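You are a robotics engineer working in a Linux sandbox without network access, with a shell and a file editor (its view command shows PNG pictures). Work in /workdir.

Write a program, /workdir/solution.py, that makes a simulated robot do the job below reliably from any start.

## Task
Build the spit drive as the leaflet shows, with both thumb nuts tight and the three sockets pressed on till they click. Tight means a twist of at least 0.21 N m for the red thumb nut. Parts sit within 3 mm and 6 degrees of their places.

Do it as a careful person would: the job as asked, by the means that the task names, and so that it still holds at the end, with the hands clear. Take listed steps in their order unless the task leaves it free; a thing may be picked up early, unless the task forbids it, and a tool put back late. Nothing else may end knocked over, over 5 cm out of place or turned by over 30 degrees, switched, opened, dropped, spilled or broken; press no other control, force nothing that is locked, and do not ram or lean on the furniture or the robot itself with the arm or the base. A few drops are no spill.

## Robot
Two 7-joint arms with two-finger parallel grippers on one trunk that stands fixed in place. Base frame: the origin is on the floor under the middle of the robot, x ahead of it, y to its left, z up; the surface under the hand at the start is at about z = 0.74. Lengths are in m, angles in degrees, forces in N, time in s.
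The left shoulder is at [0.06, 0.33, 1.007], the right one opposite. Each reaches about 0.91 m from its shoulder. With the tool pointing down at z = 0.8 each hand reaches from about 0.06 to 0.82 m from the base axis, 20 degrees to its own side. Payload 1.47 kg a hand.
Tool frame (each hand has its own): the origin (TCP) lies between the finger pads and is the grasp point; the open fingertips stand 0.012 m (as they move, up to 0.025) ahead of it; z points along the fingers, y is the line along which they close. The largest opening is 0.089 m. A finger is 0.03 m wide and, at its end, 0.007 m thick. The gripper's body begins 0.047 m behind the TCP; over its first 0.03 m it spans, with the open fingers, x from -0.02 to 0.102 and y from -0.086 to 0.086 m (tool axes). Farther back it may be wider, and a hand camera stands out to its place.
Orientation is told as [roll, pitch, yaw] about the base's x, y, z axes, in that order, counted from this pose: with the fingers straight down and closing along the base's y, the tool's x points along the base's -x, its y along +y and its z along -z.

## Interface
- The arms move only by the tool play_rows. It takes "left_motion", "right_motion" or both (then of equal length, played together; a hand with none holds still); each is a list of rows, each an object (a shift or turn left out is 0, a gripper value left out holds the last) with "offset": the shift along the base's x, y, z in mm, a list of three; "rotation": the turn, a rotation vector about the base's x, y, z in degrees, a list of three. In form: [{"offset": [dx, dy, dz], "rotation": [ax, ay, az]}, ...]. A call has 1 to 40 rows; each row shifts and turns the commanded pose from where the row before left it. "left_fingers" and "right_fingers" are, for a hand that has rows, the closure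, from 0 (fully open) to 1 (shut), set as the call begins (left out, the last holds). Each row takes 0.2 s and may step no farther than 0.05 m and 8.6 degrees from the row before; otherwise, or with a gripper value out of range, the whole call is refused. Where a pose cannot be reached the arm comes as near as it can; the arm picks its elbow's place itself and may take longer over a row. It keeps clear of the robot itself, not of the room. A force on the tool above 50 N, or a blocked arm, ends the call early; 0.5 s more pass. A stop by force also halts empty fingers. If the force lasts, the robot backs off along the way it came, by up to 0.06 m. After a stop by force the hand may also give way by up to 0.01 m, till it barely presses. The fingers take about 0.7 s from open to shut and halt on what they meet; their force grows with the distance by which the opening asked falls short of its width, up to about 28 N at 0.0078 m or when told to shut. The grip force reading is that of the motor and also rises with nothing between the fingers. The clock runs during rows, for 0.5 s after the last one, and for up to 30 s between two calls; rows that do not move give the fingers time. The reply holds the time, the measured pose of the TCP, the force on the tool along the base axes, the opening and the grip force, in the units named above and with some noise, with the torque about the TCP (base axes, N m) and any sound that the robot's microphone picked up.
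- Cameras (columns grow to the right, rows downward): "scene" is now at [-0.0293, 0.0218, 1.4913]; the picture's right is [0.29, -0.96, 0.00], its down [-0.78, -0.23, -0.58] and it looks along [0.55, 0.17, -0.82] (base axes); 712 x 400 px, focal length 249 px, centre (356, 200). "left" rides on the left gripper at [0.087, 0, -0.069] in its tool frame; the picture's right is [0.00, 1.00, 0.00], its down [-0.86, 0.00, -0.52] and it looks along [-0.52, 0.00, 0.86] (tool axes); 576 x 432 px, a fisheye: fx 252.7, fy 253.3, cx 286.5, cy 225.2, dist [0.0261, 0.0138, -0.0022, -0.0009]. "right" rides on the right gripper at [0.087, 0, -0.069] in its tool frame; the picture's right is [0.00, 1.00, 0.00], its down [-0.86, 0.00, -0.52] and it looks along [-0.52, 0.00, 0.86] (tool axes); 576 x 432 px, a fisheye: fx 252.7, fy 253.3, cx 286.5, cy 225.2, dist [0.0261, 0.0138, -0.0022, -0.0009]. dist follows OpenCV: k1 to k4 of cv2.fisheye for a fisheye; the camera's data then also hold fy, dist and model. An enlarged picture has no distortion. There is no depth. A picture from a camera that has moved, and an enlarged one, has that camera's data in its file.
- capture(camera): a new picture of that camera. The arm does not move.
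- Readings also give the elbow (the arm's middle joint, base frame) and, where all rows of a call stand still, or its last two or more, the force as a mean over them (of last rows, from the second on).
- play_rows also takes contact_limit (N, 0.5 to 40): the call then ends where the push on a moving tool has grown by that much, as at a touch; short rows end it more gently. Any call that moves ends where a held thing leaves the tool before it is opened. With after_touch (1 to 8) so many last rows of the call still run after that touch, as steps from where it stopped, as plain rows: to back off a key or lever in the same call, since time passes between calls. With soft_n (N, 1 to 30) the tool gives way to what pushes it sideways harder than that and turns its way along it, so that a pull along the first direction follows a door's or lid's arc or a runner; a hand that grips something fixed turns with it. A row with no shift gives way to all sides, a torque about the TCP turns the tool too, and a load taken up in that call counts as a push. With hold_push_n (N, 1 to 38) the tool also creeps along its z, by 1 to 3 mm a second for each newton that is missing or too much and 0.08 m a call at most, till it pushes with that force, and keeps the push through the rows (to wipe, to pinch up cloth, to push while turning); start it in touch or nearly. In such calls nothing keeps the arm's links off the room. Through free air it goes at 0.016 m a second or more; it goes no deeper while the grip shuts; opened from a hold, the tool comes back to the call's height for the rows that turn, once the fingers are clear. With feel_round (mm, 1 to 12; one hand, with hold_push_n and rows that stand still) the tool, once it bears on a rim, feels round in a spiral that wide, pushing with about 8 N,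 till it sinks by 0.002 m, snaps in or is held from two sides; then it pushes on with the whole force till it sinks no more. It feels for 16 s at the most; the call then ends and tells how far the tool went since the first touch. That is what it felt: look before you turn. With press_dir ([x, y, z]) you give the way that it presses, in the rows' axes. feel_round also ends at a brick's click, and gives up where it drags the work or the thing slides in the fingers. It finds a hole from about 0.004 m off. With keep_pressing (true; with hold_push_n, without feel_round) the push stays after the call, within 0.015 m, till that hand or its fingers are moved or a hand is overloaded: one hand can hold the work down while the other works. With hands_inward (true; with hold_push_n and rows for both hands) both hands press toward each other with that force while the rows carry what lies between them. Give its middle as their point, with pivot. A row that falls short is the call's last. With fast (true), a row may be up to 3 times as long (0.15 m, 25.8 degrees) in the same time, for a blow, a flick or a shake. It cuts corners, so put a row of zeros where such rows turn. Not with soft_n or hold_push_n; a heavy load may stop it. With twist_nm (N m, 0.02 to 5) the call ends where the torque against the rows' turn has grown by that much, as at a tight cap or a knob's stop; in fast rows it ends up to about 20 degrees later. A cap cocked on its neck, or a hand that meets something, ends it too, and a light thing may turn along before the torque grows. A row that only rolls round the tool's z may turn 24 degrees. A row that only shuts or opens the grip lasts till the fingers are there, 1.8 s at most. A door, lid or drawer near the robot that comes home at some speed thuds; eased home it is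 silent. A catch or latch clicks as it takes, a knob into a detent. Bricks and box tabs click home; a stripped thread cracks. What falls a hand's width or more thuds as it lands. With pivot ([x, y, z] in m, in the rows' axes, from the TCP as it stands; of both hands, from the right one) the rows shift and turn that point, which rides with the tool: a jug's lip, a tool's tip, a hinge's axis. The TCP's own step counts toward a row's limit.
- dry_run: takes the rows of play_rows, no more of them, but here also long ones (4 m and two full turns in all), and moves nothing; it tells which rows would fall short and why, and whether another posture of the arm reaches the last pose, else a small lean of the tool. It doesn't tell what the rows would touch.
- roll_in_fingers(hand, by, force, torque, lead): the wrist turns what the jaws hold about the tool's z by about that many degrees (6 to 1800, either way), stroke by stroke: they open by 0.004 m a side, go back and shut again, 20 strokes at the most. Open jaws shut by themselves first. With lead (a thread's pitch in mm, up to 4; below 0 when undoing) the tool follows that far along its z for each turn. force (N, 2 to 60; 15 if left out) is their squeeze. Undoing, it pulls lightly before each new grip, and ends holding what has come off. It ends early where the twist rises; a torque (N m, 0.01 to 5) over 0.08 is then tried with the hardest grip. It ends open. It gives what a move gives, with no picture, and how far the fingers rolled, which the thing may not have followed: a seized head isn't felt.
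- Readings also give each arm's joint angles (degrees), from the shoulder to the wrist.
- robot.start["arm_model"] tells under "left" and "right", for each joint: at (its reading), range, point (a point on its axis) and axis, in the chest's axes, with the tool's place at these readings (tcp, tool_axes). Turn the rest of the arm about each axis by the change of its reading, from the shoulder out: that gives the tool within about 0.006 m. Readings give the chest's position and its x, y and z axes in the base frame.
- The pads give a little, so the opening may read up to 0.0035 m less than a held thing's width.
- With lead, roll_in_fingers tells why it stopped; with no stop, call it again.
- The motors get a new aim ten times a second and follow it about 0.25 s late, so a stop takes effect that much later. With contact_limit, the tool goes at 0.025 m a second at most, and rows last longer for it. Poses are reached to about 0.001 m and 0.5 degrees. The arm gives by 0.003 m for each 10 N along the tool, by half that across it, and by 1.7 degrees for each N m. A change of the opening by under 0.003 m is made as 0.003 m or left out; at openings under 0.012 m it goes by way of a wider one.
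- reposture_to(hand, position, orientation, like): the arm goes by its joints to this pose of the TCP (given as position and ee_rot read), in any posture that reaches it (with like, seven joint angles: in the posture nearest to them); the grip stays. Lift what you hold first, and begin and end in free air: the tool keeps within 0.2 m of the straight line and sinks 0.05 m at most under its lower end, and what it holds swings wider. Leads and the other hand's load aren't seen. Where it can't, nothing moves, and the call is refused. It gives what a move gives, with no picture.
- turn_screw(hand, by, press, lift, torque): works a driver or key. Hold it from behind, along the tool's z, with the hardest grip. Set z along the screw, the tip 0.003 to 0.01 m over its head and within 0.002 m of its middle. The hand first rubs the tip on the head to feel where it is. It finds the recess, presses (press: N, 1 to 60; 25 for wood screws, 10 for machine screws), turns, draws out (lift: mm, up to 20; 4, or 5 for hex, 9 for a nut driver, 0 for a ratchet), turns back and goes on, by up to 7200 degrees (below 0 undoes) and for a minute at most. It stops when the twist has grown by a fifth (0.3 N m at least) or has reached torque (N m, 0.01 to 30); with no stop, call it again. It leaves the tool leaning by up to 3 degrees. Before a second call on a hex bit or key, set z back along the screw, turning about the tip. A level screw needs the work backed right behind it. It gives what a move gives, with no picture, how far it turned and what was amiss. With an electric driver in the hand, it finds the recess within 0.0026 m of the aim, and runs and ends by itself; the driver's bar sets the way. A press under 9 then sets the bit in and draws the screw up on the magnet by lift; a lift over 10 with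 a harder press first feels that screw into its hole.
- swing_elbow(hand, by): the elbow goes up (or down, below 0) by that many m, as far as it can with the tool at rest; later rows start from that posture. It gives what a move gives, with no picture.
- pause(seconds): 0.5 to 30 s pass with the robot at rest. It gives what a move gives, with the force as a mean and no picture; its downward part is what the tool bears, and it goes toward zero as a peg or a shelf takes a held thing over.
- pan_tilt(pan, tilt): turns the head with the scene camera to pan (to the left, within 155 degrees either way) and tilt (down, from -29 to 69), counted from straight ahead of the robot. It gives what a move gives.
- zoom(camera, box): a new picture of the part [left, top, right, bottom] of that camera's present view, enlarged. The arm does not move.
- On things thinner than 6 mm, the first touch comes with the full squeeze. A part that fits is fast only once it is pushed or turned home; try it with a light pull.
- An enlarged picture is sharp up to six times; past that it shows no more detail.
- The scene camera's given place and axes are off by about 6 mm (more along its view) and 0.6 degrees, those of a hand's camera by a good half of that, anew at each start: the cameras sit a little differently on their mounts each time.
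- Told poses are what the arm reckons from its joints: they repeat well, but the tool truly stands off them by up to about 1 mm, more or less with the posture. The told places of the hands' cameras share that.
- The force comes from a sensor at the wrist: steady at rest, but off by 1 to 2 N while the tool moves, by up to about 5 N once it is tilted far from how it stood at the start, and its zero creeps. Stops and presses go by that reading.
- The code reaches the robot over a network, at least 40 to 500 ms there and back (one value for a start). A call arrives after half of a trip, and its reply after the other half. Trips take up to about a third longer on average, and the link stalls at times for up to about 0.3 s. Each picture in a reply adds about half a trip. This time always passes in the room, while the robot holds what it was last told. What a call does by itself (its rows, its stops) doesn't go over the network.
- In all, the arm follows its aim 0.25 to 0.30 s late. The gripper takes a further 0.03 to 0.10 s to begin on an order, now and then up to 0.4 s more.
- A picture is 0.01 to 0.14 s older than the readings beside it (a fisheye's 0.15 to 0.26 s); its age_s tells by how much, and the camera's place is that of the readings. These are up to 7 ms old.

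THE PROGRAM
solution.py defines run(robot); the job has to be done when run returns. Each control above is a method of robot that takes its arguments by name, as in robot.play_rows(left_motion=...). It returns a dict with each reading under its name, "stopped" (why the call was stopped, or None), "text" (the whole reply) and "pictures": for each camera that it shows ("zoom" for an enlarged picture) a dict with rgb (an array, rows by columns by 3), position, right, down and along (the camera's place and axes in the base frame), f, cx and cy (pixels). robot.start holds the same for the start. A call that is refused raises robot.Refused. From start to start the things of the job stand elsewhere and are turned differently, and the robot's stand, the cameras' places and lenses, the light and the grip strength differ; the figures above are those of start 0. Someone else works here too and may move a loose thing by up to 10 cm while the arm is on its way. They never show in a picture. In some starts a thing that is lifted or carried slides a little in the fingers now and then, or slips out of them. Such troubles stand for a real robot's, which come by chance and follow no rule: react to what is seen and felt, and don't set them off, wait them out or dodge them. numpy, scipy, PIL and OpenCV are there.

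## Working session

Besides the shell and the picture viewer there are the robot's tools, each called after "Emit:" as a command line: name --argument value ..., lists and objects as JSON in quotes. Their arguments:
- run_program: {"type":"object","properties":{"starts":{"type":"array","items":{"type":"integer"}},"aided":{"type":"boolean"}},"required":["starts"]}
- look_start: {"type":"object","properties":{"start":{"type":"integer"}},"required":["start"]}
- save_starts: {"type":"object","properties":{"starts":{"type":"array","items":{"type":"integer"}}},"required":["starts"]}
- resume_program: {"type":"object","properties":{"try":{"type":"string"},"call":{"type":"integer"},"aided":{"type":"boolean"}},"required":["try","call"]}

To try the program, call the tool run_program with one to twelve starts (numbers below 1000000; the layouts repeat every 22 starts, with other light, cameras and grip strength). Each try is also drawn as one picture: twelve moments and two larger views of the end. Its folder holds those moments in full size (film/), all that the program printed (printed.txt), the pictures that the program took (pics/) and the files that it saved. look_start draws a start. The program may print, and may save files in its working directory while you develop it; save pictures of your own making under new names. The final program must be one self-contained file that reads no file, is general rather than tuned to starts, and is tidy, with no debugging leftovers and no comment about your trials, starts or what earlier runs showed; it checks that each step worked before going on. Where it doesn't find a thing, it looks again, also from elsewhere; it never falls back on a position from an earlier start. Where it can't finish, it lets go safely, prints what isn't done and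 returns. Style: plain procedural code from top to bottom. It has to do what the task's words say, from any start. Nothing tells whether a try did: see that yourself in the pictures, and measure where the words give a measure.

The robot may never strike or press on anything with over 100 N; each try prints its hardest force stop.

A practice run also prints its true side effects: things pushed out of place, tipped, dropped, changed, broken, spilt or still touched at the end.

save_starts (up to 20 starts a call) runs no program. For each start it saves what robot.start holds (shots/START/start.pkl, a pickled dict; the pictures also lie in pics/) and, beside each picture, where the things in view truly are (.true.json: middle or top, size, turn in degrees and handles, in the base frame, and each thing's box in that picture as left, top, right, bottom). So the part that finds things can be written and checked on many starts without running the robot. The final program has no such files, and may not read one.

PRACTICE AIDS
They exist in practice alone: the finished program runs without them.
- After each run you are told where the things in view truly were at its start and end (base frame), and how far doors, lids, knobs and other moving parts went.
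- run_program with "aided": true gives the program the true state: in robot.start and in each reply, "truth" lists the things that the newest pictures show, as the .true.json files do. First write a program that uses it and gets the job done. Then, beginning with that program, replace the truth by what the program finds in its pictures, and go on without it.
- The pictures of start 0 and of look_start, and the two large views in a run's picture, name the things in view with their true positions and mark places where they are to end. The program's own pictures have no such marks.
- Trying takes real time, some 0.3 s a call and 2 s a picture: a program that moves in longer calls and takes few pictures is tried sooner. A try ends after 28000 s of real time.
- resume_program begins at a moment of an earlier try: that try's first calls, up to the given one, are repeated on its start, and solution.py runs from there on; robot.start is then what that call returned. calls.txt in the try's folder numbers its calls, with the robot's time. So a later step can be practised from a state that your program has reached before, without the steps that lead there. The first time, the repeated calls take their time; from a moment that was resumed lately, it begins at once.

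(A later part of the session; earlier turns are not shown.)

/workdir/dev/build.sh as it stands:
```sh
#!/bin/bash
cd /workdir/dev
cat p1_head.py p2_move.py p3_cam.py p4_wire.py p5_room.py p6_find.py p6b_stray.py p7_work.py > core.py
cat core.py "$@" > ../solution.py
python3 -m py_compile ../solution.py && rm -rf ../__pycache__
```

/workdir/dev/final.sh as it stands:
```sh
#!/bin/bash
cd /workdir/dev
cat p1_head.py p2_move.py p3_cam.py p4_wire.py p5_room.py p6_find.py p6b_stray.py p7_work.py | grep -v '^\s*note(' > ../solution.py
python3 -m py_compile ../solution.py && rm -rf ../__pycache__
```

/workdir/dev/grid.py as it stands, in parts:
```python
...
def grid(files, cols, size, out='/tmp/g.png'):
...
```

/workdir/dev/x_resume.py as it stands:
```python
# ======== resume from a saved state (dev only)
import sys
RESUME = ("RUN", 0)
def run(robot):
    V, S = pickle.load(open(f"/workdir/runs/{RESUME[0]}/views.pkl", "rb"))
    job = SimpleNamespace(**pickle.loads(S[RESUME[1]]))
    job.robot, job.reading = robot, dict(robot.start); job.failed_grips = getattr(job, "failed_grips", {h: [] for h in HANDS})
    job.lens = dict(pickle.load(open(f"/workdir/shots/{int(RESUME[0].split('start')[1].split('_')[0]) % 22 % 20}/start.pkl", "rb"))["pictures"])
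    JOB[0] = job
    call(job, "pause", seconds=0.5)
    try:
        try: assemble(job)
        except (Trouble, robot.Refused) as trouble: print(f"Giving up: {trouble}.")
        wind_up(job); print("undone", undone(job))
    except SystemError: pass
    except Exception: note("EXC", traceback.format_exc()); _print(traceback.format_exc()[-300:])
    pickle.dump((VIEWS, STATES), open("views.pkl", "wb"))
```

Emit:
run_program --starts '[200,201,202,203,204,205,206,207,208,209,210,211]'

```text
start 200: the program ran to its end; ended at 1017 s after 409 calls; force stops 1, the hardest at 50 N; side effects: none; picture: runs/054_start200/film.png
truly, at the start (base frame, m): large brass gear middle [0.686, 0.162, 0.763], turned 111.0 degrees; large brass gear middle [0.59, 0.453, 0.763], turned -147.0 degrees; large brass gear middle [0.548, 0.216, 0.763], turned -41.0 degrees; small white gear middle [0.741, -0.328, 0.752], turned 174.0 degrees; spacer sleeve middle [0.698, 0.244, 0.753], turned 40.0 degrees; small white gear middle [0.541, -0.446, 0.752], turned -109.0 degrees; spacer sleeve middle [0.676, 0.299, 0.753], turned -126.0 degrees; blue bearing bar middle [0.398, 0.017, 0.758], turned -101.0 degrees; red thumb nut middle [0.656, -0.047, 0.749], turned -15.0 degrees; red thumb nut middle [0.385, -0.238, 0.749], turned -177.0 degrees; black spit socket middle [0.504, -0.542, 0.756], turned -112.0 degrees; black spit socket middle [0.339, -0.301, 0.756], turned 109.0 degrees; black spit socket middle [0.411, -0.493, 0.756], turned 13.0 degrees; bar rest middle [0.398, 0.017, 0.747], turned -101.0 degrees
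truly, at the end (base frame, m): large brass gear middle [0.575, -0.153, 0.813], turned 88.0 degrees; large brass gear middle [0.575, 0.073, 0.813], turned 180.0 degrees; large brass gear middle [0.575, -0.04, 0.813], turned -54.0 degrees; small white gear middle [0.575, 0.017, 0.802], turned -163.0 degrees; spacer sleeve middle [0.575, -0.218, 0.803], turned -14.0 degrees; small white gear middle [0.575, -0.096, 0.802], turned -74.0 degrees; spacer sleeve middle [0.576, 0.138, 0.803], turned 145.0 degrees; blue bearing bar middle [0.576, -0.041, 0.82], turned -90.0 degrees; red thumb nut middle [0.575, 0.138, 0.833], turned 30.0 degrees; red thumb nut middle [0.575, -0.218, 0.833], turned 166.0 degrees; black spit socket middle [0.575, -0.153, 0.841], turned -89.0 degrees; black spit socket middle [0.575, 0.073, 0.841], turned 90.0 degrees; black spit socket middle [0.575, -0.04, 0.841], turned 91.0 degrees
the fingers did not get the white gear; trying again
the white gear is not where it was; trying again
The spit drive is built.

start 201: the program ran to its end; ended at 1404 s after 495 calls; force stops 0; side effects: none; picture: runs/054_start201/film.png
truly, at the start (base frame, m): large brass gear middle [0.627, 0.356, 0.763], turned 25.0 degrees; large brass gear middle [0.473, 0.574, 0.763], turned -64.0 degrees; large brass gear middle [0.445, 0.372, 0.763], turned -52.0 degrees; small white gear middle [0.653, -0.247, 0.752], turned -69.0 degrees; spacer sleeve middle [0.347, 0.447, 0.753], turned 78.0 degrees; small white gear middle [0.51, -0.174, 0.752], turned -30.0 degrees; spacer sleeve middle [0.353, 0.384, 0.753], turned -80.0 degrees; blue bearing bar middle [0.399, 0.087, 0.758], turned -94.0 degrees; red thumb nut middle [0.39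, -0.312, 0.749], turned 77.0 degrees; red thumb nut middle [0.503, -0.019, 0.749], turned 26.0 degrees; black spit socket middle [0.498, 0.106, 0.756], turned 86.0 degrees; black spit socket middle [0.368, -0.159, 0.756], turned 126.0 degrees; black spit socket middle [0.737, -0.377, 0.756], turned -80.0 degrees; bar rest middle [0.399, 0.087, 0.747], turned -94.0 degrees
truly, at the end (base frame, m): large brass gear middle [0.575, -0.053, 0.813], turned 0.0 degrees; large brass gear middle [0.575, 0.173, 0.813], turned -108.0 degrees; large brass gear middle [0.575, 0.06, 0.813], turned -72.0 degrees; small white gear middle [0.575, 0.004, 0.802], turned -43.0 degrees; spacer sleeve middle [0.576, 0.238, 0.803], turned 146.0 degrees; small white gear middle [0.575, 0.117, 0.802], turned 16.0 degrees; spacer sleeve middle [0.575, -0.118, 0.803], turned 158.0 degrees; blue bearing bar middle [0.576, 0.06, 0.82], turned -90.0 degrees; red thumb nut middle [0.575, -0.118, 0.833], turned 92.0 degrees; red thumb nut middle [0.575, 0.238, 0.833], turned 33.0 degrees; black spit socket middle [0.575, 0.173, 0.841], turned 90.0 degrees; black spit socket middle [0.575, 0.06, 0.841], turned -89.0 degrees; black spit socket middle [0.575, -0.053, 0.841], turned -89.0 degrees
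the white gear slipped out of the fingers; trying again
the socket slipped out of the fingers; trying again
Standing a stray socket where a hand can take it.
The spit drive is built.

start 202: the program ran to its end; ended at 2752 s after 1054 calls; force stops 0; side effects: none; picture: runs/054_start202/film.png
truly, at the start (base frame, m): large brass gear middle [0.561, 0.283, 0.763], turned 77.0 degrees; large brass gear middle [0.389, 0.593, 0.763], turned 26.0 degrees; large brass gear middle [0.351, 0.418, 0.763], turned -159.0 degrees; small white gear middle [0.376, -0.261, 0.752], turned 159.0 degrees; spacer sleeve middle [0.602, 0.386, 0.753], turned -79.0 degrees; small white gear middle [0.399, -0.171, 0.752], turned -48.0 degrees; spacer sleeve middle [0.435, 0.388, 0.753], turned -98.0 degrees; blue bearing bar middle [0.301, 0.108, 0.758], turned -84.0 degrees; red thumb nut middle [0.507, -0.056, 0.749], turned 174.0 degrees; red thumb nut middle [0.438, -0.288, 0.749], turned 2.0 degrees; black spit socket middle [0.508, -0.173, 0.756], turned 168.0 degrees; black spit socket middle [0.395, 0.123, 0.756], turned 162.0 degrees; black spit socket middle [0.558, -0.089, 0.756], turned -121.0 degrees; bar rest middle [0.301, 0.108, 0.747], turned -84.0 degrees; leaflet middle [0.772, 0.251, 0.873], turned -104.0 degrees
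truly, at the end (base frame, m): large brass gear middle [0.475, 0.047, 0.813], turned 52.0 degrees; large brass gear middle [0.475, 0.273, 0.813], turned 0.0 degrees; large brass gear middle [0.475, 0.16, 0.813], turned 178.0 degrees; small white gear middle [0.475, 0.103, 0.802], turned -161.0 degrees; spacer sleeve middle [0.475, -0.018, 0.803], turned -130.0 degrees; small white gear middle [0.475, 0.217, 0.802], turned -13.0 degrees; spacer sleeve middle [0.475, 0.338, 0.803], turned -101.0 degrees; blue bearing bar middle [0.475, 0.16, 0.82], turned -90.0 degrees; red thumb nut middle [0.475, 0.338, 0.833], turned 110.0 degrees; red thumb nut middle [0.475, -0.018, 0.833], turned 137.0 degrees; black spit socket middle [0.475, 0.047, 0.841], turned -180.0 degrees; black spit socket middle [0.475, 0.273, 0.841], turned 180.0 degrees; black spit socket middle [0.475, 0.16, 0.841], turned -91.0 degrees
the fingers did not get the sleeve; trying again
the sleeve is not where it was; trying again
the thumb nut slipped out of the fingers; trying again
Standing a stray thumb nut where a hand can take it.
the thumb nut slipped out of the fingers; trying again
Standing a stray thumb nut where a hand can take it.
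the thumb nut slipped out of the fingers; trying again
Standing a stray thumb nut where a hand can take it.
Standing a stray thumb nut where a hand can take it.
Standing a stray thumb nut where a hand can take it.
Standing a stray thumb nut where a hand can take it.
Standing a stray thumb nut where a hand can take it.
Standing a stray thumb nut where a hand can take it.
Standing a stray thumb nut where a hand can take it.
Standing a stray thumb nut where a hand can take it.
Standing a stray thumb nut where a hand can take it.
Standing a stray thumb nut where a hand can take it.
no thumb nut is where one seemed to be; trying again
the thumb nut slipped out of the fingers; trying again
Standing a stray thumb nut where a hand can take it.
Standing a stray thumb nut where a hand can take it.
Standing a stray thumb nut where a hand can take it.
Standing a stray thumb nut where a hand can take it.
Standing a stray thumb nut where a hand can take it.
something is in the fingers' way to the thumb nut; trying again
Standing a stray thumb nut where a hand can take it.
Standing a stray thumb nut where a hand can take it.
Standing a stray thumb nut where a hand can take it.
Standing a stray thumb nut where a hand can take it.
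the thumb nut slipped out of the fingers; trying again
Standing a stray thumb nut where a hand can take it.
Standing a stray thumb nut where a hand can take it.
Standing a stray thumb nut where a hand can take it.
The spit drive is built.

start 203: the program ran to its end; ended at 943 s after 370 calls; force stops 1, the hardest at 50 N; side effects: none; picture: runs/054_start203/film.png
truly, at the start (base frame, m): large brass gear middle [0.727, 0.195, 0.763], turned -106.0 degrees; large brass gear middle [0.689, 0.429, 0.763], turned 104.0 degrees; large brass gear middle [0.506, 0.405, 0.763], turned -21.0 degrees; small white gear middle [0.578, -0.379, 0.752], turned -16.0 degrees; spacer sleeve middle [0.401, 0.305, 0.753], turned 163.0 degrees; small white gear middle [0.728, 0.075, 0.752], turned 46.0 degrees; spacer sleeve middle [0.606, 0.553, 0.753], turned -112.0 degrees; blue bearing bar middle [0.496, 0.108, 0.758], turned -104.0 degrees; red thumb nut middle [0.469, -0.214, 0.749], turned -17.0 degrees; red thumb nut middle [0.557, -0.156, 0.749], turned 87.0 degrees; black spit socket middle [0.447, -0.296, 0.756], turned 44.0 degrees; black spit socket middle [0.41, -0.156, 0.756], turned -175.0 degrees; black spit socket middle [0.662, -0.157, 0.756], turned 117.0 degrees; bar rest middle [0.496, 0.108, 0.747], turned -104.0 degrees
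truly, at the end (base frame, m): large brass gear middle [0.625, -0.003, 0.813], turned -128.0 degrees; large brass gear middle [0.625, 0.223, 0.813], turned 91.0 degrees; large brass gear middle [0.625, 0.11, 0.813], turned -37.0 degrees; small white gear middle [0.625, 0.053, 0.802], turned -12.0 degrees; spacer sleeve middle [0.625, -0.068, 0.803], turned 78.0 degrees; small white gear middle [0.625, 0.166, 0.802], turned 46.0 degrees; spacer sleeve middle [0.625, 0.288, 0.803], turned -46.0 degrees; blue bearing bar middle [0.624, 0.11, 0.82], turned -90.0 degrees; red thumb nut middle [0.625, -0.068, 0.833], turned -10.0 degrees; red thumb nut middle [0.625, 0.288, 0.833], turned 126.0 degrees; black spit socket middle [0.625, -0.003, 0.841], turned 90.0 degrees; black spit socket middle [0.625, 0.223, 0.841], turned 179.0 degrees; black spit socket middle [0.625, 0.11, 0.841], turned 180.0 degrees
The spit drive is built.

start 204: the program ran to its end; ended at 1258 s after 490 calls; force stops 0; side effects: none; picture: runs/054_start204/film.png
truly, at the start (base frame, m): large brass gear middle [0.769, 0.205, 0.763], turned 53.0 degrees; large brass gear middle [0.492, 0.334, 0.763], turned -119.0 degrees; large brass gear middle [0.721, 0.363, 0.763], turned 63.0 degrees; small white gear middle [0.874, -0.288, 0.752], turned 65.0 degrees; spacer sleeve middle [0.642, 0.526, 0.753], turned -152.0 degrees; small white gear middle [0.638, -0.333, 0.752], turned -23.0 degrees; spacer sleeve middle [0.624, 0.443, 0.753], turned 25.0 degrees; blue bearing bar middle [0.55, -0.039, 0.758], turned -82.0 degrees; red thumb nut middle [0.715, -0.181, 0.749], turned 97.0 degrees; red thumb nut middle [0.761, -0.022, 0.749], turned 51.0 degrees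; black spit socket middle [0.727, -0.425, 0.756], turned -149.0 degrees; black spit socket middle [0.463, -0.129, 0.756], turned -110.0 degrees; black spit socket middle [0.543, -0.284, 0.756], turned -104.0 degrees; bar rest middle [0.55, -0.039, 0.747], turned -82.0 degrees
truly, at the end (base frame, m): large brass gear middle [0.675, -0.053, 0.813], turned 36.0 degrees; large brass gear middle [0.675, 0.06, 0.813], turned -125.0 degrees; large brass gear middle [0.675, 0.173, 0.813], turned 55.0 degrees; small white gear middle [0.675, 0.116, 0.802], turned 104.0 degrees; spacer sleeve middle [0.675, 0.238, 0.803], turned -91.0 degrees; small white gear middle [0.675, 0.003, 0.802], turned -16.0 degrees; spacer sleeve middle [0.675, -0.118, 0.803], turned -44.0 degrees; blue bearing bar middle [0.675, 0.06, 0.82], turned -90.0 degrees; red thumb nut middle [0.675, -0.118, 0.833], turned 119.0 degrees; red thumb nut middle [0.675, 0.238, 0.833], turned 89.0 degrees; black spit socket middle [0.675, -0.053, 0.841], turned -89.0 degrees; black spit socket middle [0.675, 0.173, 0.841], turned -91.0 degrees; black spit socket middle [0.675, 0.06, 0.841], turned -89.0 degrees
the brass gear slipped out of the fingers; trying again
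the fingers did not get the thumb nut; trying again
the thumb nut is not where it was; trying again
The spit drive is built.

start 205: the program ran to its end; ended at 1164 s after 473 calls; force stops 0; side effects: none; picture: runs/054_start205/film.png
truly, at the start (base frame, m): large brass gear middle [0.734, 0.103, 0.763], turned -67.0 degrees; large brass gear middle [0.528, 0.456, 0.763], turned 139.0 degrees; large brass gear middle [0.478, 0.325, 0.763], turned -128.0 degrees; small white gear middle [0.753, -0.017, 0.752], turned 152.0 degrees; spacer sleeve middle [0.402, 0.423, 0.753], turned -71.0 degrees; small white gear middle [0.548, -0.184, 0.752], turned 173.0 degrees; spacer sleeve middle [0.723, 0.309, 0.753], turned -22.0 degrees; blue bearing bar middle [0.465, 0.06, 0.758], turned -90.0 degrees; red thumb nut middle [0.394, -0.027, 0.749], turned 147.0 degrees; red thumb nut middle [0.514, -0.33, 0.749], turned -20.0 degrees; black spit socket middle [0.48, -0.217, 0.756], turned -121.0 degrees; black spit socket middle [0.611, -0.237, 0.756], turned 109.0 degrees; black spit socket middle [0.76, -0.114, 0.756], turned 13.0 degrees; bar rest middle [0.465, 0.06, 0.747], turned -90.0 degrees
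truly, at the end (base frame, m): large brass gear middle [0.625, -0.053, 0.813], turned -72.0 degrees; large brass gear middle [0.625, 0.173, 0.813], turned 126.0 degrees; large brass gear middle [0.625, 0.06, 0.813], turned -144.0 degrees; small white gear middle [0.625, 0.117, 0.802], turned 166.0 degrees; spacer sleeve middle [0.625, 0.238, 0.803], turned -178.0 degrees; small white gear middle [0.625, 0.004, 0.802], turned 166.0 degrees; spacer sleeve middle [0.625, -0.118, 0.803], turned -24.0 degrees; blue bearing bar middle [0.625, 0.06, 0.82], turned -90.0 degrees; red thumb nut middle [0.625, 0.238, 0.833], turned -174.0 degrees; red thumb nut middle [0.625, -0.118, 0.833], turned 0.0 degrees; black spit socket middle [0.625, 0.06, 0.841], turned -90.0 degrees; black spit socket middle [0.625, -0.053, 0.841], turned 90.0 degrees; black spit socket middle [0.626, 0.173, 0.841], turned 0.0 degrees
the sleeve slipped out of the fingers; trying again
the sleeve slipped out of the fingers; trying again
The spit drive is built.

start 206: the program ran to its end; ended at 992 s after 417 calls; force stops 1, the hardest at 50 N; side effects: none; picture: runs/054_start206/film.png
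truly, at the start (base frame, m): large brass gear middle [0.623, 0.276, 0.763], turned -46.0 degrees; large brass gear middle [0.607, 0.488, 0.763], turned 17.0 degrees; large brass gear middle [0.406, 0.276, 0.763], turned -137.0 degrees; small white gear middle [0.645, -0.349, 0.752], turned 63.0 degrees; spacer sleeve middle [0.515, 0.466, 0.753], turned -105.0 degrees; small white gear middle [0.642, -0.222, 0.752], turned -30.0 degrees; spacer sleeve middle [0.383, 0.034, 0.753], turned -129.0 degrees; blue bearing bar middle [0.485, -0.031, 0.758], turned -91.0 degrees; red thumb nut middle [0.377, -0.325, 0.749], turned -2.0 degrees; red thumb nut middle [0.553, -0.526, 0.749], turned 84.0 degrees; black spit socket middle [0.466, -0.297, 0.756], turned 92.0 degrees; black spit socket middle [0.691, -0.471, 0.756], turned -157.0 degrees; black spit socket middle [0.534, -0.358, 0.756], turned 148.0 degrees; bar rest middle [0.485, -0.031, 0.747], turned -91.0 degrees
truly, at the end (base frame, m): large brass gear middle [0.575, 0.01, 0.813], turned -73.0 degrees; large brass gear middle [0.575, 0.123, 0.813], turned -17.0 degrees; large brass gear middle [0.575, -0.103, 0.813], turned -163.0 degrees; small white gear middle [0.575, -0.046, 0.802], turned 79.0 degrees; spacer sleeve middle [0.575, 0.188, 0.803], turned 169.0 degrees; small white gear middle [0.575, 0.066, 0.802], turned 45.0 degrees; spacer sleeve middle [0.575, -0.168, 0.803], turned -87.0 degrees; blue bearing bar middle [0.575, 0.01, 0.82], turned -90.0 degrees; red thumb nut middle [0.575, 0.188, 0.833], turned 1.0 degrees; red thumb nut middle [0.575, -0.168, 0.833], turned 117.0 degrees; black spit socket middle [0.575, 0.123, 0.841], turned 90.0 degrees; black spit socket middle [0.575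, -0.103, 0.841], turned -91.0 degrees; black spit socket middle [0.575, 0.01, 0.841], turned 180.0 degrees
the thumb nut is not where it was; trying again
The spit drive is built.

start 207: the program ran to its end; ended at 998 s after 418 calls; force stops 1, the hardest at 50 N; side effects: none; picture: runs/054_start207/film.png
truly, at the start (base frame, m): large brass gear middle [0.542, 0.525, 0.763], turned -55.0 degrees; large brass gear middle [0.732, 0.392, 0.763], turned 71.0 degrees; large brass gear middle [0.518, 0.333, 0.763], turned 156.0 degrees; small white gear middle [0.727, -0.056, 0.752], turned 98.0 degrees; spacer sleeve middle [0.582, 0.427, 0.753], turned 175.0 degrees; small white gear middle [0.456, -0.174, 0.752], turned -109.0 degrees; spacer sleeve middle [0.459, 0.522, 0.753], turned 177.0 degrees; blue bearing bar middle [0.518, 0.071, 0.758], turned -83.0 degrees; red thumb nut middle [0.657, -0.174, 0.749], turned -174.0 degrees; red thumb nut middle [0.583, -0.311, 0.749], turned -155.0 degrees; black spit socket middle [0.54, -0.237, 0.756], turned -82.0 degrees; black spit socket middle [0.616, -0.386, 0.756], turned -7.0 degrees; black spit socket middle [0.404, 0.075, 0.756], turned -69.0 degrees; bar rest middle [0.518, 0.071, 0.747], turned -83.0 degrees
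truly, at the end (base frame, m): large brass gear middle [0.625, 0.223, 0.813], turned -72.0 degrees; large brass gear middle [0.625, 0.11, 0.813], turned 53.0 degrees; large brass gear middle [0.625, -0.003, 0.813], turned 123.0 degrees; small white gear middle [0.625, 0.167, 0.802], turned 75.0 degrees; spacer sleeve middle [0.625, -0.068, 0.803], turned 68.0 degrees; small white gear middle [0.625, 0.053, 0.802], turned -102.0 degrees; spacer sleeve middle [0.625, 0.288, 0.803], turned -114.0 degrees; blue bearing bar middle [0.625, 0.11, 0.82], turned -90.0 degrees; red thumb nut middle [0.625, 0.288, 0.833], turned -136.0 degrees; red thumb nut middle [0.625, -0.068, 0.833], turned -123.0 degrees; black spit socket middle [0.625, 0.11, 0.841], turned -90.0 degrees; black spit socket middle [0.625, -0.003, 0.841], turned -1.0 degrees; black spit socket middle [0.625, 0.223, 0.841], turned -90.0 degrees
the white gear slipped out of the fingers; trying again
The spit drive is built.

start 208: the program ran to its end; ended at 927 s after 387 calls; force stops 0; side effects: none; picture: runs/054_start208/film.png
truly, at the start (base frame, m): large brass gear middle [0.509, 0.282, 0.763], turned 159.0 degrees; large brass gear middle [0.661, 0.379, 0.763], turned -144.0 degrees; large brass gear middle [0.682, 0.071, 0.763], turned -112.0 degrees; small white gear middle [0.637, -0.301, 0.752], turned -125.0 degrees; spacer sleeve middle [0.543, 0.38, 0.753], turned -3.0 degrees; small white gear middle [0.39, -0.284, 0.752], turned -11.0 degrees; spacer sleeve middle [0.409, 0.371, 0.753], turned -117.0 degrees; blue bearing bar middle [0.49, -0.028, 0.758], turned -99.0 degrees; red thumb nut middle [0.667, -0.47, 0.749], turned 129.0 degrees; red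 thumb nut middle [0.667, -0.173, 0.749], turned -44.0 degrees; black spit socket middle [0.543, -0.34, 0.756], turned 177.0 degrees; black spit socket middle [0.543, -0.273, 0.756], turned -109.0 degrees; black spit socket middle [0.752, -0.385, 0.756], turned -116.0 degrees; bar rest middle [0.49, -0.028, 0.747], turned -99.0 degrees
truly, at the end (base frame, m): large brass gear middle [0.575, 0.01, 0.813], turned 138.0 degrees; large brass gear middle [0.575, 0.123, 0.813], turned -164.0 degrees; large brass gear middle [0.575, -0.103, 0.813], turned -129.0 degrees; small white gear middle [0.575, -0.047, 0.802], turned -97.0 degrees; spacer sleeve middle [0.575, 0.187, 0.803], turned -100.0 degrees; small white gear middle [0.575, 0.067, 0.802], turned 23.0 degrees; spacer sleeve middle [0.575, -0.168, 0.803], turned -137.0 degrees; blue bearing bar middle [0.575, 0.011, 0.82], turned -90.0 degrees; red thumb nut middle [0.575, -0.168, 0.833], turned 164.0 degrees; red thumb nut middle [0.575, 0.188, 0.833], turned -10.0 degrees; black spit socket middle [0.575, 0.01, 0.841], turned 174.0 degrees; black spit socket middle [0.575, 0.123, 0.841], turned -92.0 degrees; black spit socket middle [0.575, -0.103, 0.841], turned -91.0 degrees
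The spit drive is built.

start 209: the program ran to its end; ended at 982 s after 382 calls; force stops 1, the hardest at 50 N; side effects: none; picture: runs/054_start209/film.png
truly, at the start (base frame, m): large brass gear middle [0.582, 0.209, 0.763], turned 130.0 degrees; large brass gear middle [0.517, 0.596, 0.763], turned -85.0 degrees; large brass gear middle [0.331, 0.529, 0.763], turned -139.0 degrees; small white gear middle [0.552, -0.077, 0.752], turned 118.0 degrees; spacer sleeve middle [0.567, 0.45, 0.753], turned -161.0 degrees; small white gear middle [0.384, -0.217, 0.752], turned -30.0 degrees; spacer sleeve middle [0.318, 0.353, 0.753], turned 147.0 degrees; blue bearing bar middle [0.289, 0.099, 0.758], turned -89.0 degrees; red thumb nut middle [0.586, 0.081, 0.749], turned 10.0 degrees; red thumb nut middle [0.402, -0.355, 0.749], turned 39.0 degrees; black spit socket middle [0.379, -0.132, 0.756], turned -14.0 degrees; black spit socket middle [0.636, -0.142, 0.756], turned 132.0 degrees; black spit socket middle [0.403, -0.037, 0.756], turned -123.0 degrees; bar rest middle [0.289, 0.099, 0.747], turned -89.0 degrees
truly, at the end (base frame, m): large brass gear middle [0.475, 0.047, 0.813], turned 107.0 degrees; large brass gear middle [0.475, 0.273, 0.813], turned -108.0 degrees; large brass gear middle [0.475, 0.16, 0.813], turned -163.0 degrees; small white gear middle [0.475, 0.217, 0.802], turned 135.0 degrees; spacer sleeve middle [0.475, 0.337, 0.803], turned -88.0 degrees; small white gear middle [0.475, 0.104, 0.802], turned -15.0 degrees; spacer sleeve middle [0.475, -0.018, 0.803], turned 86.0 degrees; blue bearing bar middle [0.475, 0.16, 0.82], turned -90.0 degrees; red thumb nut middle [0.475, 0.338, 0.833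], turned 36.0 degrees; red thumb nut middle [0.475, -0.018, 0.833], turned 83.0 degrees; black spit socket middle [0.475, 0.16, 0.841], turned 0.0 degrees; black spit socket middle [0.475, 0.046, 0.841], turned 180.0 degrees; black spit socket middle [0.475, 0.273, 0.841], turned 180.0 degrees
The spit drive is built.

start 210: the program ran to its end; ended at 1059 s after 416 calls; force stops 1, the hardest at 50 N; side effects: none; picture: runs/054_start210/film.png
truly, at the start (base frame, m): large brass gear middle [0.618, 0.482, 0.763], turned 68.0 degrees; large brass gear middle [0.71, 0.186, 0.763], turned 34.0 degrees; large brass gear middle [0.596, 0.323, 0.763], turned 111.0 degrees; small white gear middle [0.768, 0.032, 0.752], turned -116.0 degrees; spacer sleeve middle [0.734, 0.32, 0.753], turned 82.0 degrees; small white gear middle [0.67, -0.347, 0.752], turned -31.0 degrees; spacer sleeve middle [0.525, 0.024, 0.753], turned 100.0 degrees; blue bearing bar middle [0.454, -0.077, 0.758], turned -90.0 degrees; red thumb nut middle [0.702, -0.178, 0.749], turned -93.0 degrees; red thumb nut middle [0.492, -0.335, 0.749], turned 60.0 degrees; black spit socket middle [0.51, -0.394, 0.756], turned 2.0 degrees; black spit socket middle [0.553, -0.487, 0.756], turned 34.0 degrees; black spit socket middle [0.854, -0.274, 0.756], turned 105.0 degrees; bar rest middle [0.454, -0.077, 0.747], turned -90.0 degrees
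truly, at the end (base frame, m): large brass gear middle [0.625, 0.123, 0.813], turned 38.0 degrees; large brass gear middle [0.625, -0.103, 0.813], turned 126.0 degrees; large brass gear middle [0.625, 0.01, 0.813], turned 89.0 degrees; small white gear middle [0.625, 0.066, 0.802], turned -105.0 degrees; spacer sleeve middle [0.625, 0.188, 0.803], turned 170.0 degrees; small white gear middle [0.625, -0.047, 0.802], turned -16.0 degrees; spacer sleeve middle [0.625, -0.168, 0.803], turned 158.0 degrees; blue bearing bar middle [0.625, 0.009, 0.82], turned -90.0 degrees; red thumb nut middle [0.625, 0.188, 0.833], turned -45.0 degrees; red thumb nut middle [0.625, -0.168, 0.833], turned 68.0 degrees; black spit socket middle [0.625, 0.01, 0.841], turned -1.0 degrees; black spit socket middle [0.625, -0.103, 0.841], turned 92.0 degrees; black spit socket middle [0.625, 0.123, 0.841], turned 91.0 degrees
the thumb nut is not where it was; trying again
The spit drive is built.

start 211: the program ran to its end; ended at 920 s after 376 calls; force stops 1, the hardest at 50 N; side effects: none; picture: runs/054_start211/film.png
truly, at the start (base frame, m): large brass gear middle [0.578, 0.093, 0.763], turned -76.0 degrees; large brass gear middle [0.5, 0.307, 0.763], turned -53.0 degrees; large brass gear middle [0.374, 0.167, 0.763], turned -177.0 degrees; small white gear middle [0.569, -0.173, 0.752], turned 109.0 degrees; spacer sleeve middle [0.285, 0.17, 0.753], turned 94.0 degrees; small white gear middle [0.416, -0.386, 0.752], turned -161.0 degrees; spacer sleeve middle [0.354, 0.296, 0.753], turned 30.0 degrees; blue bearing bar middle [0.332, -0.093, 0.758], turned -95.0 degrees; red thumb nut middle [0.622, -0.369, 0.749], turned -149.0 degrees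; red thumb nut middle [0.522, -0.258, 0.749], turned -34.0 degrees; black spit socket middle [0.243, -0.058, 0.756], turned 66.0 degrees; black spit socket middle [0.623, -0.289, 0.756], turned -82.0 degrees; black spit socket middle [0.507, -0.377, 0.756], turned -112.0 degrees; leaflet middle [0.76, 0.05, 0.873], turned -94.0 degrees; bar rest middle [0.332, -0.093, 0.747], turned -95.0 degrees
truly, at the end (base frame, m): large brass gear middle [0.475, -0.153, 0.813], turned -92.0 degrees; large brass gear middle [0.475, 0.073, 0.813], turned -73.0 degrees; large brass gear middle [0.475, -0.04, 0.813], turned 179.0 degrees; small white gear middle [0.475, 0.016, 0.802], turned 138.0 degrees; spacer sleeve middle [0.475, -0.218, 0.803], turned 88.0 degrees; small white gear middle [0.475, -0.097, 0.802], turned -161.0 degrees; spacer sleeve middle [0.475, 0.138, 0.803], turned -66.0 degrees; blue bearing bar middle [0.475, -0.039, 0.82], turned -90.0 degrees; red thumb nut middle [0.475, -0.218, 0.833], turned -122.0 degrees; red thumb nut middle [0.475, 0.138, 0.833], turned -94.0 degrees; black spit socket middle [0.475, 0.073, 0.841], turned 1.0 degrees; black spit socket middle [0.475, -0.04, 0.841], turned -91.0 degrees; black spit socket middle [0.475, -0.153, 0.841], turned -90.0 degrees
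The spit drive is built.
```

```bash
cd /workdir; cmp solution.py dev/final_v2.py && echo same; ls runs/054_start202 runs/054_start202/film; ls runs/054_start202/pics | wc -l; head -3 runs/054_start202/calls.txt | cut -c1-300; cat dev/res.sh; cat dev/lg2.sh
```

```text
same
runs/054_start202:
calls.txt
film
film.png
pics
printed.txt
solution.py

runs/054_start202/film:
00_0s.png
01_56s.png
02_146s.png
03_229s.png
04_362s.png
05_572s.png
06_894s.png
07_1113s.png
08_1370s.png
09_1759s.png
10_2410s.png
11_2752s.png
450
1 3.5 s reposture_to
2 6.7 s reposture_to
3 11.1 s play_rows
#!/bin/bash
# res.sh RUNFOLDER CALL : build a solution that goes on from the state saved at that call
cd /workdir/dev; sed "s/^RESUME = .*/RESUME = (\"$1\", $2)/" x_resume.py > /tmp/x_res.py; ./build.sh debug.py /tmp/x_res.py $3
#!/bin/bash
# rescue lines of a run
for d in /workdir/runs/$1*; do echo "--- $d"; grep -E " (FORCED|PRINT|stray|truly|rescue|EXC|END)" $d/log.txt | sed 's/  */ /g; s/\[ /[/g; s/np.float64//g; s/; trying again//' | cut -c1-${2:-130} | awk '!(/PRINT/ && p==$4$5$6$7$8$9){print} {p=$4$5$6$7$8$9}' | head -${3:-45}; done
```

View /workdir/runs/054_start202/film.png

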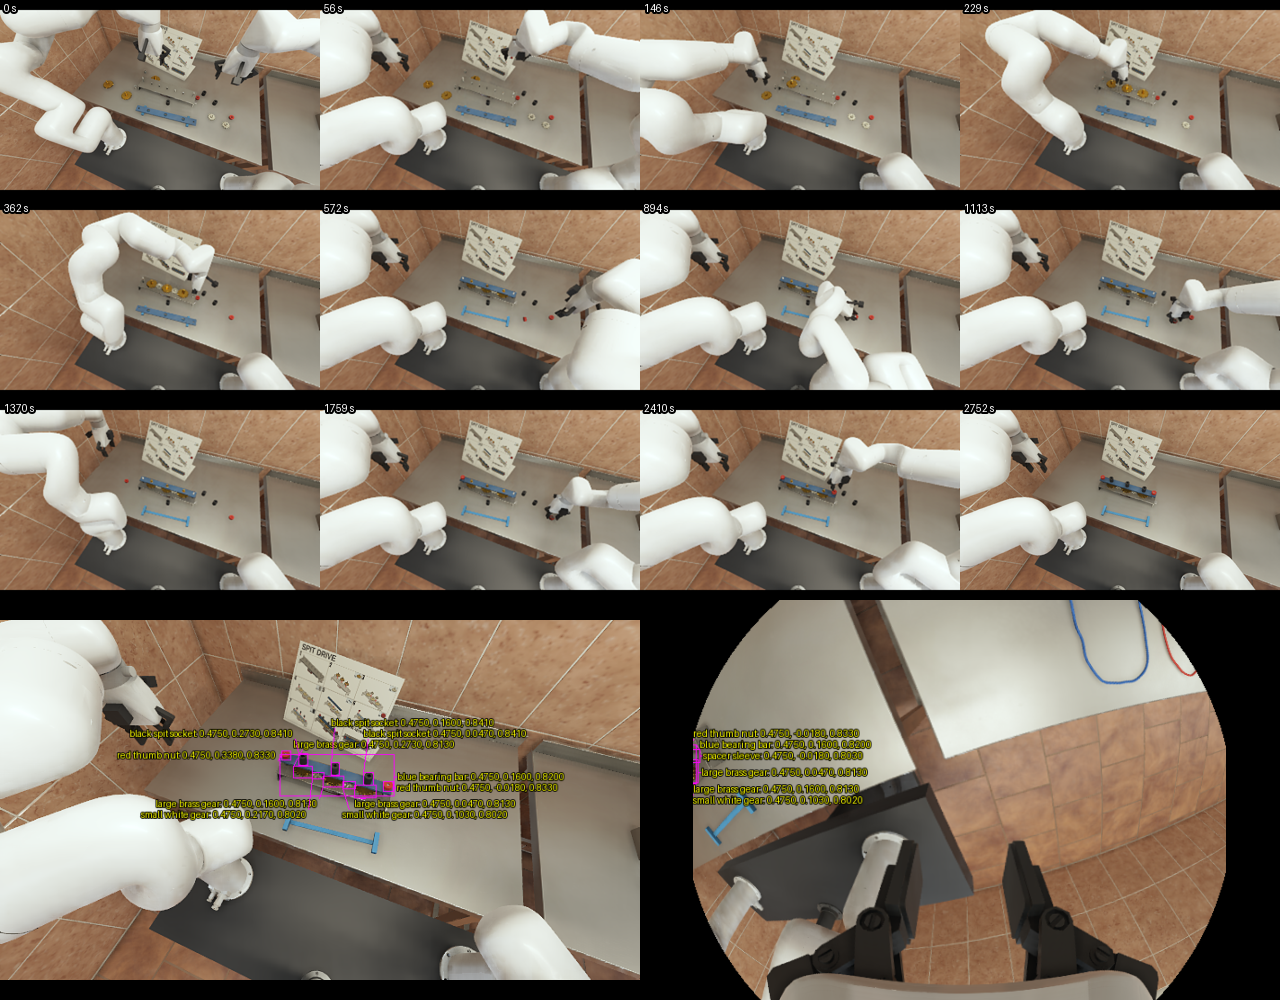

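```bash
cd /workdir/dev; cat debug.py | head -120; ./build.sh debug.py
```

```text
# ======== dev only
import pickle, time, traceback
np.set_printoptions(precision=3, suppress=True, linewidth=200)
LOG = open("log.txt", "w"); JOB = [None]; VIEWS = []; T0 = time.time(); TRUTH = {}
NAME = {"large brass gear": "brass gear", "small white gear": "white gear", "spacer sleeve": "sleeve", "red thumb nut": "thumb nut", "black spit socket": "socket", "blue bearing bar": "bar"}
COUNT = [0]
def fmt(a):
    if isinstance(a, (float, np.floating)): return f"{a:.2f}"
    return str(a)
def note(*a):
    print(f"#{COUNT[0]} {JOB[0].reading['clock']:.0f}s", *map(fmt, a), file=LOG, flush=True)
_print = print
def print(*a, **k):
    if 'file' not in k: note("PRINT", *a)
    _print(*a, **k)
_call = call
def call(job, control, **arguments):
    JOB[0] = job; COUNT[0] += 1
    try: r = _call(job, control, **arguments)
    except job.robot.Refused as e:
        COUNT[0] -= 1; note("  REFUSED", control, e); raise
    if control not in ("zoom", "capture", "pan_tilt"):
        h = arguments.get("hand") or ("left" if "left_motion" in arguments else "right")
        opts = {k: (round(v, 2) if isinstance(v, float) else v) for k, v in arguments.items() if "motion" not in k and k not in ("position", "orientation", "like", "press_dir")}
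        p = pose_of(job, h); extra = [l for l in r["text"].split("\n") if l.startswith(("heard", "stopped"))]
        note("   .", control[:4], h[0], len(arguments.get(h + "_motion", [])), opts, np.round(p * [1000, 1000, 1000, 1, 1], 1), "F", job.reading[h + "_force"], "w", job.reading[h + "_opening"], "J", np.round(job.reading[h + "_joint angles"]).astype(int), [e[:110] for e in extra] or "")
    return r
_look = look
def look(job, camera, point, radius):
    v = _look(job, camera, point, radius)
    VIEWS.append(dict(n=COUNT[0], camera=camera, error=job.camera_error[camera].copy(), pose=None if camera == "scene" else pose_of(job, camera), truth=job.reading.get("truth"),
                      base=getattr(job, "base", None), held=job.held and dict(kind=job.held.part.kind, offset=job.held.offset, yaw=job.held.yaw, tilt=job.held.tilt)))
    return v
def state(job):
    return {k: v for k, v in vars(job).items() if k not in ("robot", "lens", "reading")}
_move_part = move_part
def move_part(job, kind, turn):
    STATES[COUNT[0]] = pickle.dumps(state(job))
    note("== move_part", kind, turn)
    return _move_part(job, kind, turn)
STATES = {}
_notice = notice
def notice(job, view):
    _notice(job, view)
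    note("  parts", " ".join(f"{p.kind[:2]}({p.foot[0]*1000:.0f},{p.foot[1]*1000:.0f},{p.quality:.2f})" for p in job.parts if p.post is None))
_run = run
def run(robot):
    try: _run(robot)
    except Exception: note("EXC", traceback.format_exc()); _print(traceback.format_exc()[-300:])
    note("END real", time.time() - T0)
    pickle.dump((VIEWS, STATES), open("views.pkl", "wb"))
_wind_up = wind_up
def wind_up(job):
    T = job.reading.get("truth") or []
    if T and job.busy:
        call(job, "capture", camera="scene"); T = job.reading.get("truth") or T
    note("tilts", *[f"{t['name'].split()[-1][:3]}{t['tilt']}" for t in T if t["name"] in NAME])
    _wind_up(job)
```

Emit:
run_program --starts '[202]' --aided true

```text
start 202: the program ran to its end; ended at 944 s after 375 calls; force stops 0; side effects: none; picture: runs/055_start202/film.png
truly, at the start (base frame, m): large brass gear middle [0.561, 0.283, 0.763], turned 77.0 degrees; large brass gear middle [0.389, 0.593, 0.763], turned 26.0 degrees; large brass gear middle [0.351, 0.418, 0.763], turned -159.0 degrees; small white gear middle [0.376, -0.261, 0.752], turned 159.0 degrees; spacer sleeve middle [0.602, 0.386, 0.753], turned -79.0 degrees; small white gear middle [0.399, -0.171, 0.752], turned -48.0 degrees; spacer sleeve middle [0.435, 0.388, 0.753], turned -98.0 degrees; blue bearing bar middle [0.301, 0.108, 0.758], turned -84.0 degrees; red thumb nut middle [0.507, -0.056, 0.749], turned 174.0 degrees; red thumb nut middle [0.438, -0.288, 0.749], turned 2.0 degrees; black spit socket middle [0.508, -0.173, 0.756], turned 168.0 degrees; black spit socket middle [0.395, 0.123, 0.756], turned 162.0 degrees; black spit socket middle [0.558, -0.089, 0.756], turned -121.0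 degrees; bar rest middle [0.301, 0.108, 0.747], turned -84.0 degrees; leaflet middle [0.772, 0.251, 0.873], turned -104.0 degrees
truly, at the end (base frame, m): large brass gear middle [0.475, 0.046, 0.813], turned 53.0 degrees; large brass gear middle [0.475, 0.273, 0.813], turned -19.0 degrees; large brass gear middle [0.475, 0.16, 0.813], turned 179.0 degrees; small white gear middle [0.475, 0.104, 0.802], turned -163.0 degrees; spacer sleeve middle [0.474, -0.018, 0.803], turned -167.0 degrees; small white gear middle [0.475, 0.216, 0.802], turned -14.0 degrees; spacer sleeve middle [0.475, 0.338, 0.803], turned 79.0 degrees; blue bearing bar middle [0.475, 0.159, 0.82], turned -90.0 degrees; red thumb nut middle [0.475, 0.338, 0.833], turned -95.0 degrees; red thumb nut middle [0.475, -0.018, 0.833], turned 37.0 degrees; black spit socket middle [0.475, 0.046, 0.841], turned 180.0 degrees; black spit socket middle [0.475, 0.273, 0.841], turned -179.0 degrees; black spit socket middle [0.475, 0.16, 0.841], turned -90.0 degrees
The spit drive is built.
```

```bash
cd /workdir; cp dev/final_v2.py solution.py; ls runs/054_start202/pics | grep png | sed 's/.png//' | tr '\n' ' '; echo; awk '{print $1,$2,$4}' runs/054_start202/calls.txt | awk '$1>225 && $1<520 {printf "%s:%d%s ", $1,$2,substr($3,1,1)}'; cat dev/grid.py
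```

```text
000_left 000_right 000_scene 005_zoom 006_zoom 009_zoom 010_zoom 013_zoom 014_zoom 020_zoom 022_zoom 025_zoom 027_zoom 030_zoom 032_zoom 035_zoom 037_zoom 040_zoom 046_zoom 048_zoom 051_zoom 053_zoom 056_zoom 058_zoom 061_zoom 063_zoom 066_zoom 068_zoom 080_zoom 090_zoom 093_zoom 1003_zoom 100_zoom 1016_zoom 1020_zoom 1027_zoom 1036_zoom 1050_zoom 1054_zoom 1061_zoom 1070_zoom 1090_zoom 1094_zoom 1100_zoom 1108_zoom 111_zoom 1124_zoom 113_zoom 120_zoom 130_zoom 133_zoom 143_zoom 150_zoom 155_zoom 162_zoom 170_zoom 175_zoom 182_zoom 188_zoom 193_zoom 203_zoom 207_zoom 216_zoom 226_zoom 228_zoom 230_zoom 238_zoom 246_zoom 249_zoom 263_zoom 264_zoom 266_zoom 267_zoom 272_zoom 274_zoom 276_zoom 278_zoom 281_zoom 283_zoom 285_zoom 303_zoom 304_zoom 306_zoom 307_zoom 311_zoom 315_zoom 318_zoom 322_zoom 324_zoom 326_zoom 328_zoom 344_zoom 345_zoom 348_zoom 349_zoom 353_zoom 357_zoom 359_zoom 364_zoom 366_zoom 368_zoom 370_zoom 388_zoom 390_zoom 393_zoom 407_zoom 410_zoom 412_zoom 430_zoom 432_zoom 434_zoom 452_zoom 454_zoom 456_zoom 471_zoom 473_zoom 475_zoom 479_zoom 481_zoom 483_zoom 486_zoom 488_zoom 490_zoom 492_zoom 494_zoom 498_zoom 500_zoom 502_zoom 519_zoom 521_zoom 523_zoom 540_zoom 542_zoom 544_zoom 562_zoom 564_zoom 566_zoom 584_zoom 586_zoom 588_zoom 606_zoom 608_zoom 610_zoom 614_zoom 615_zoom 617_zoom 618_zoom 622_zoom 624_zoom 626_zoom 629_zoom 631_zoom 633_zoom 635_zoom 637_zoom 645_zoom 654_zoom 667_zoom 671_zoom 684_zoom 688_zoom 689_zoom 691_zoom 692_zoom 696_zoom 700_zoom 703_zoom 705_zoom 707_zoom 709_zoom 711_zoom 728_zoom 730_zoom 732_zoom 750_zoom 752_zoom 754_zoom 771_zoom 773_zoom 775_zoom 793_zoom 795_zoom 797_zoom 805_zoom 806_zoom 808_zoom 809_zoom 813_zoom 815_zoom 817_zoom 822_zoom 824_zoom 826_zoom 828_zoom 844_zoom 846_zoom 848_zoom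 866_zoom 868_zoom 870_zoom 887_zoom 889_zoom 891_zoom 905_zoom 906_zoom 909_zoom 910_zoom 914_zoom 916_zoom 918_zoom 922_zoom 924_zoom 926_zoom 928_zoom 945_zoom 947_zoom 949_zoom 964_zoom 966_zoom 968_zoom 983_zoom 985_zoom 987_zoom 989_zoom 995_zoom 
226:440p 227:440z 228:441z 229:445p 230:446r 231:450p 232:450z 233:455p 234:455z 235:464p 236:464z 237:470p 238:471z 239:477p 240:478z 241:482p 242:482z 243:491p 244:491z 245:501p 246:502r 247:507p 248:509p 249:511p 250:515p 251:516p 252:517p 253:518p 254:521p 255:527p 256:528p 257:532p 258:534r 259:538p 260:538z 261:539z 262:541p 263:542z 264:542z 265:546p 266:547r 267:551p 268:551z 269:555p 270:557r 271:563p 272:563z 273:572p 274:572z 275:575p 276:576r 277:581p 278:581z 279:585p 280:586z 281:590p 282:591z 283:599p 284:599z 285:610p 286:611p 287:614p 288:615p 289:616p 290:617p 291:618p 292:619p 293:620p 294:630p 295:632p 296:635p 297:636r 298:639p 299:640z 300:641z 301:643p 302:643z 303:644z 304:648p 305:650r 306:654p 307:654z 308:658p 309:660r 310:666p 311:666z 312:675p 313:675z 314:678p 315:679r 316:684p 317:684z 318:689p 319:689z 320:694p 321:694z 322:702p 323:703z 324:712p 325:714p 326:717p 327:718p 328:719p 329:720p 330:721p 331:722p 332:723p 333:731p 334:734p 335:735p 336:738p 337:741p 338:743r 339:747p 340:747z 341:752p 342:752z 343:760p 344:761z 345:770p 346:771p 347:774p 348:775p 349:776p 350:777p 351:784p 352:786p 353:788p 354:790p 355:794p 356:795r 357:800p 358:800z 359:805p 360:805z 361:813p 362:813z 363:822p 364:823p 365:826p 366:827p 367:828p 368:829p 369:830p 370:832p 371:833p 372:839p 373:842p 374:843p 375:845p 376:849p 377:851r 378:855p 379:855z 380:860p 381:860z 382:868p 383:868z 384:877p 385:878p 386:881p 387:882p 388:883p 389:884p 390:885p 391:886p 392:887p 393:894p 394:897p 395:898p 396:900p 397:904p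 398:906r 399:909p 400:910z 401:914p 402:915z 403:923p 404:923z 405:931p 406:933p 407:935p 408:936p 409:938p 410:939p 411:945p 412:948p 413:949p 414:951p 415:955p 416:957r 417:961p 418:961z 419:966p 420:966z 421:974p 422:974z 423:981p 424:982r 425:985p 426:985z 427:989p 428:989z 429:994p 430:994z 431:1002p 432:1003z 433:1008p 434:1009z 435:1013p 436:1013z 437:1018p 438:1018z 439:1024p 440:1024z 441:1029p 442:1031r 443:1035p 444:1035z 445:1039p 446:1040z 447:1048p 448:1048z 449:1055p 450:1057p 451:1059p 452:1061p 453:1061p 454:1062p 455:1064p 456:1065p 457:1071p 458:1074p 459:1075p 460:1077p 461:1081p 462:1083r 463:1087p 464:1087z 465:1092p 466:1092z 467:1100p 468:1100z 469:1109p 470:1110p 471:1113p 472:1114p 473:1115p 474:1116p 475:1117p 476:1118p 477:1125p 478:1127p 479:1128p 480:1131p 481:1134p 482:1135r 483:1139p 484:1139z 485:1144p 486:1144z 487:1152p 488:1152z 489:1161p 490:1163p 491:1166p 492:1167p 493:1168p 494:1169p 495:1170p 496:1171p 497:1172p 498:1179p 499:1182p 500:1183p 501:1185p 502:1188p 503:1190r 504:1194p 505:1194z 506:1199p 507:1199z 508:1207p 509:1207z 510:1215p 511:1217p 512:1219p 513:1221p 514:1222p 515:1223p 516:1224p 517:1225p 518:1226p 519:1232p import sys, numpy as np
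from PIL import Image, ImageDraw
def grid(files, cols, size, out='/tmp/g.png'):
    ims=[Image.open(f).convert('RGB') if isinstance(f,str) else Image.fromarray(f) for f in files]
    rows=(len(ims)+cols-1)//cols
    hmax=max(int(i.height*size/i.width) for i in ims)
    G=Image.new('RGB',(cols*size,rows*hmax))
    for k,i in enumerate(ims):
        j=i.resize((size,int(i.height*size/i.width)),Image.LANCZOS)
        if isinstance(files[k],str): ImageDraw.Draw(j).text((2,2),files[k].split('/')[-1],fill=(255,255,0))
        G.paste(j,((k%cols)*size,(k//cols)*hmax))
    G.save(out)
if __name__=='__main__':
    grid(sys.argv[3:],int(sys.argv[1]),int(sys.argv[2]))
```

```bash
cd /workdir/runs/054_start202/pics; python3 - <<'E'
import sys; sys.path.insert(0,'/workdir/dev')
from grid import grid
from PIL import Image
import numpy as np
ns=[249,281,283,285,324,326,328,366,368,370,388,390,393,407,410,412,430,432,434,452,454,456,471,473,475,498,500,502,519,521,523,540,542,544,562,564,566,584,586,588,606,608,610,633,635,637,645,654]
ims=[]
from PIL import ImageDraw
for n in ns:
    im=Image.open(f'{n:03d}_zoom.png').convert('RGB'); w,h=im.size
    im=im.crop((w*0.2,h*0.2,w*0.8,h*0.8)).resize((150,150)); ImageDraw.Draw(im).text((2,2),str(n),fill=(255,255,0)); ims.append(np.array(im))
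grid(ims,9,150)
E
```

```text
(no output)
```

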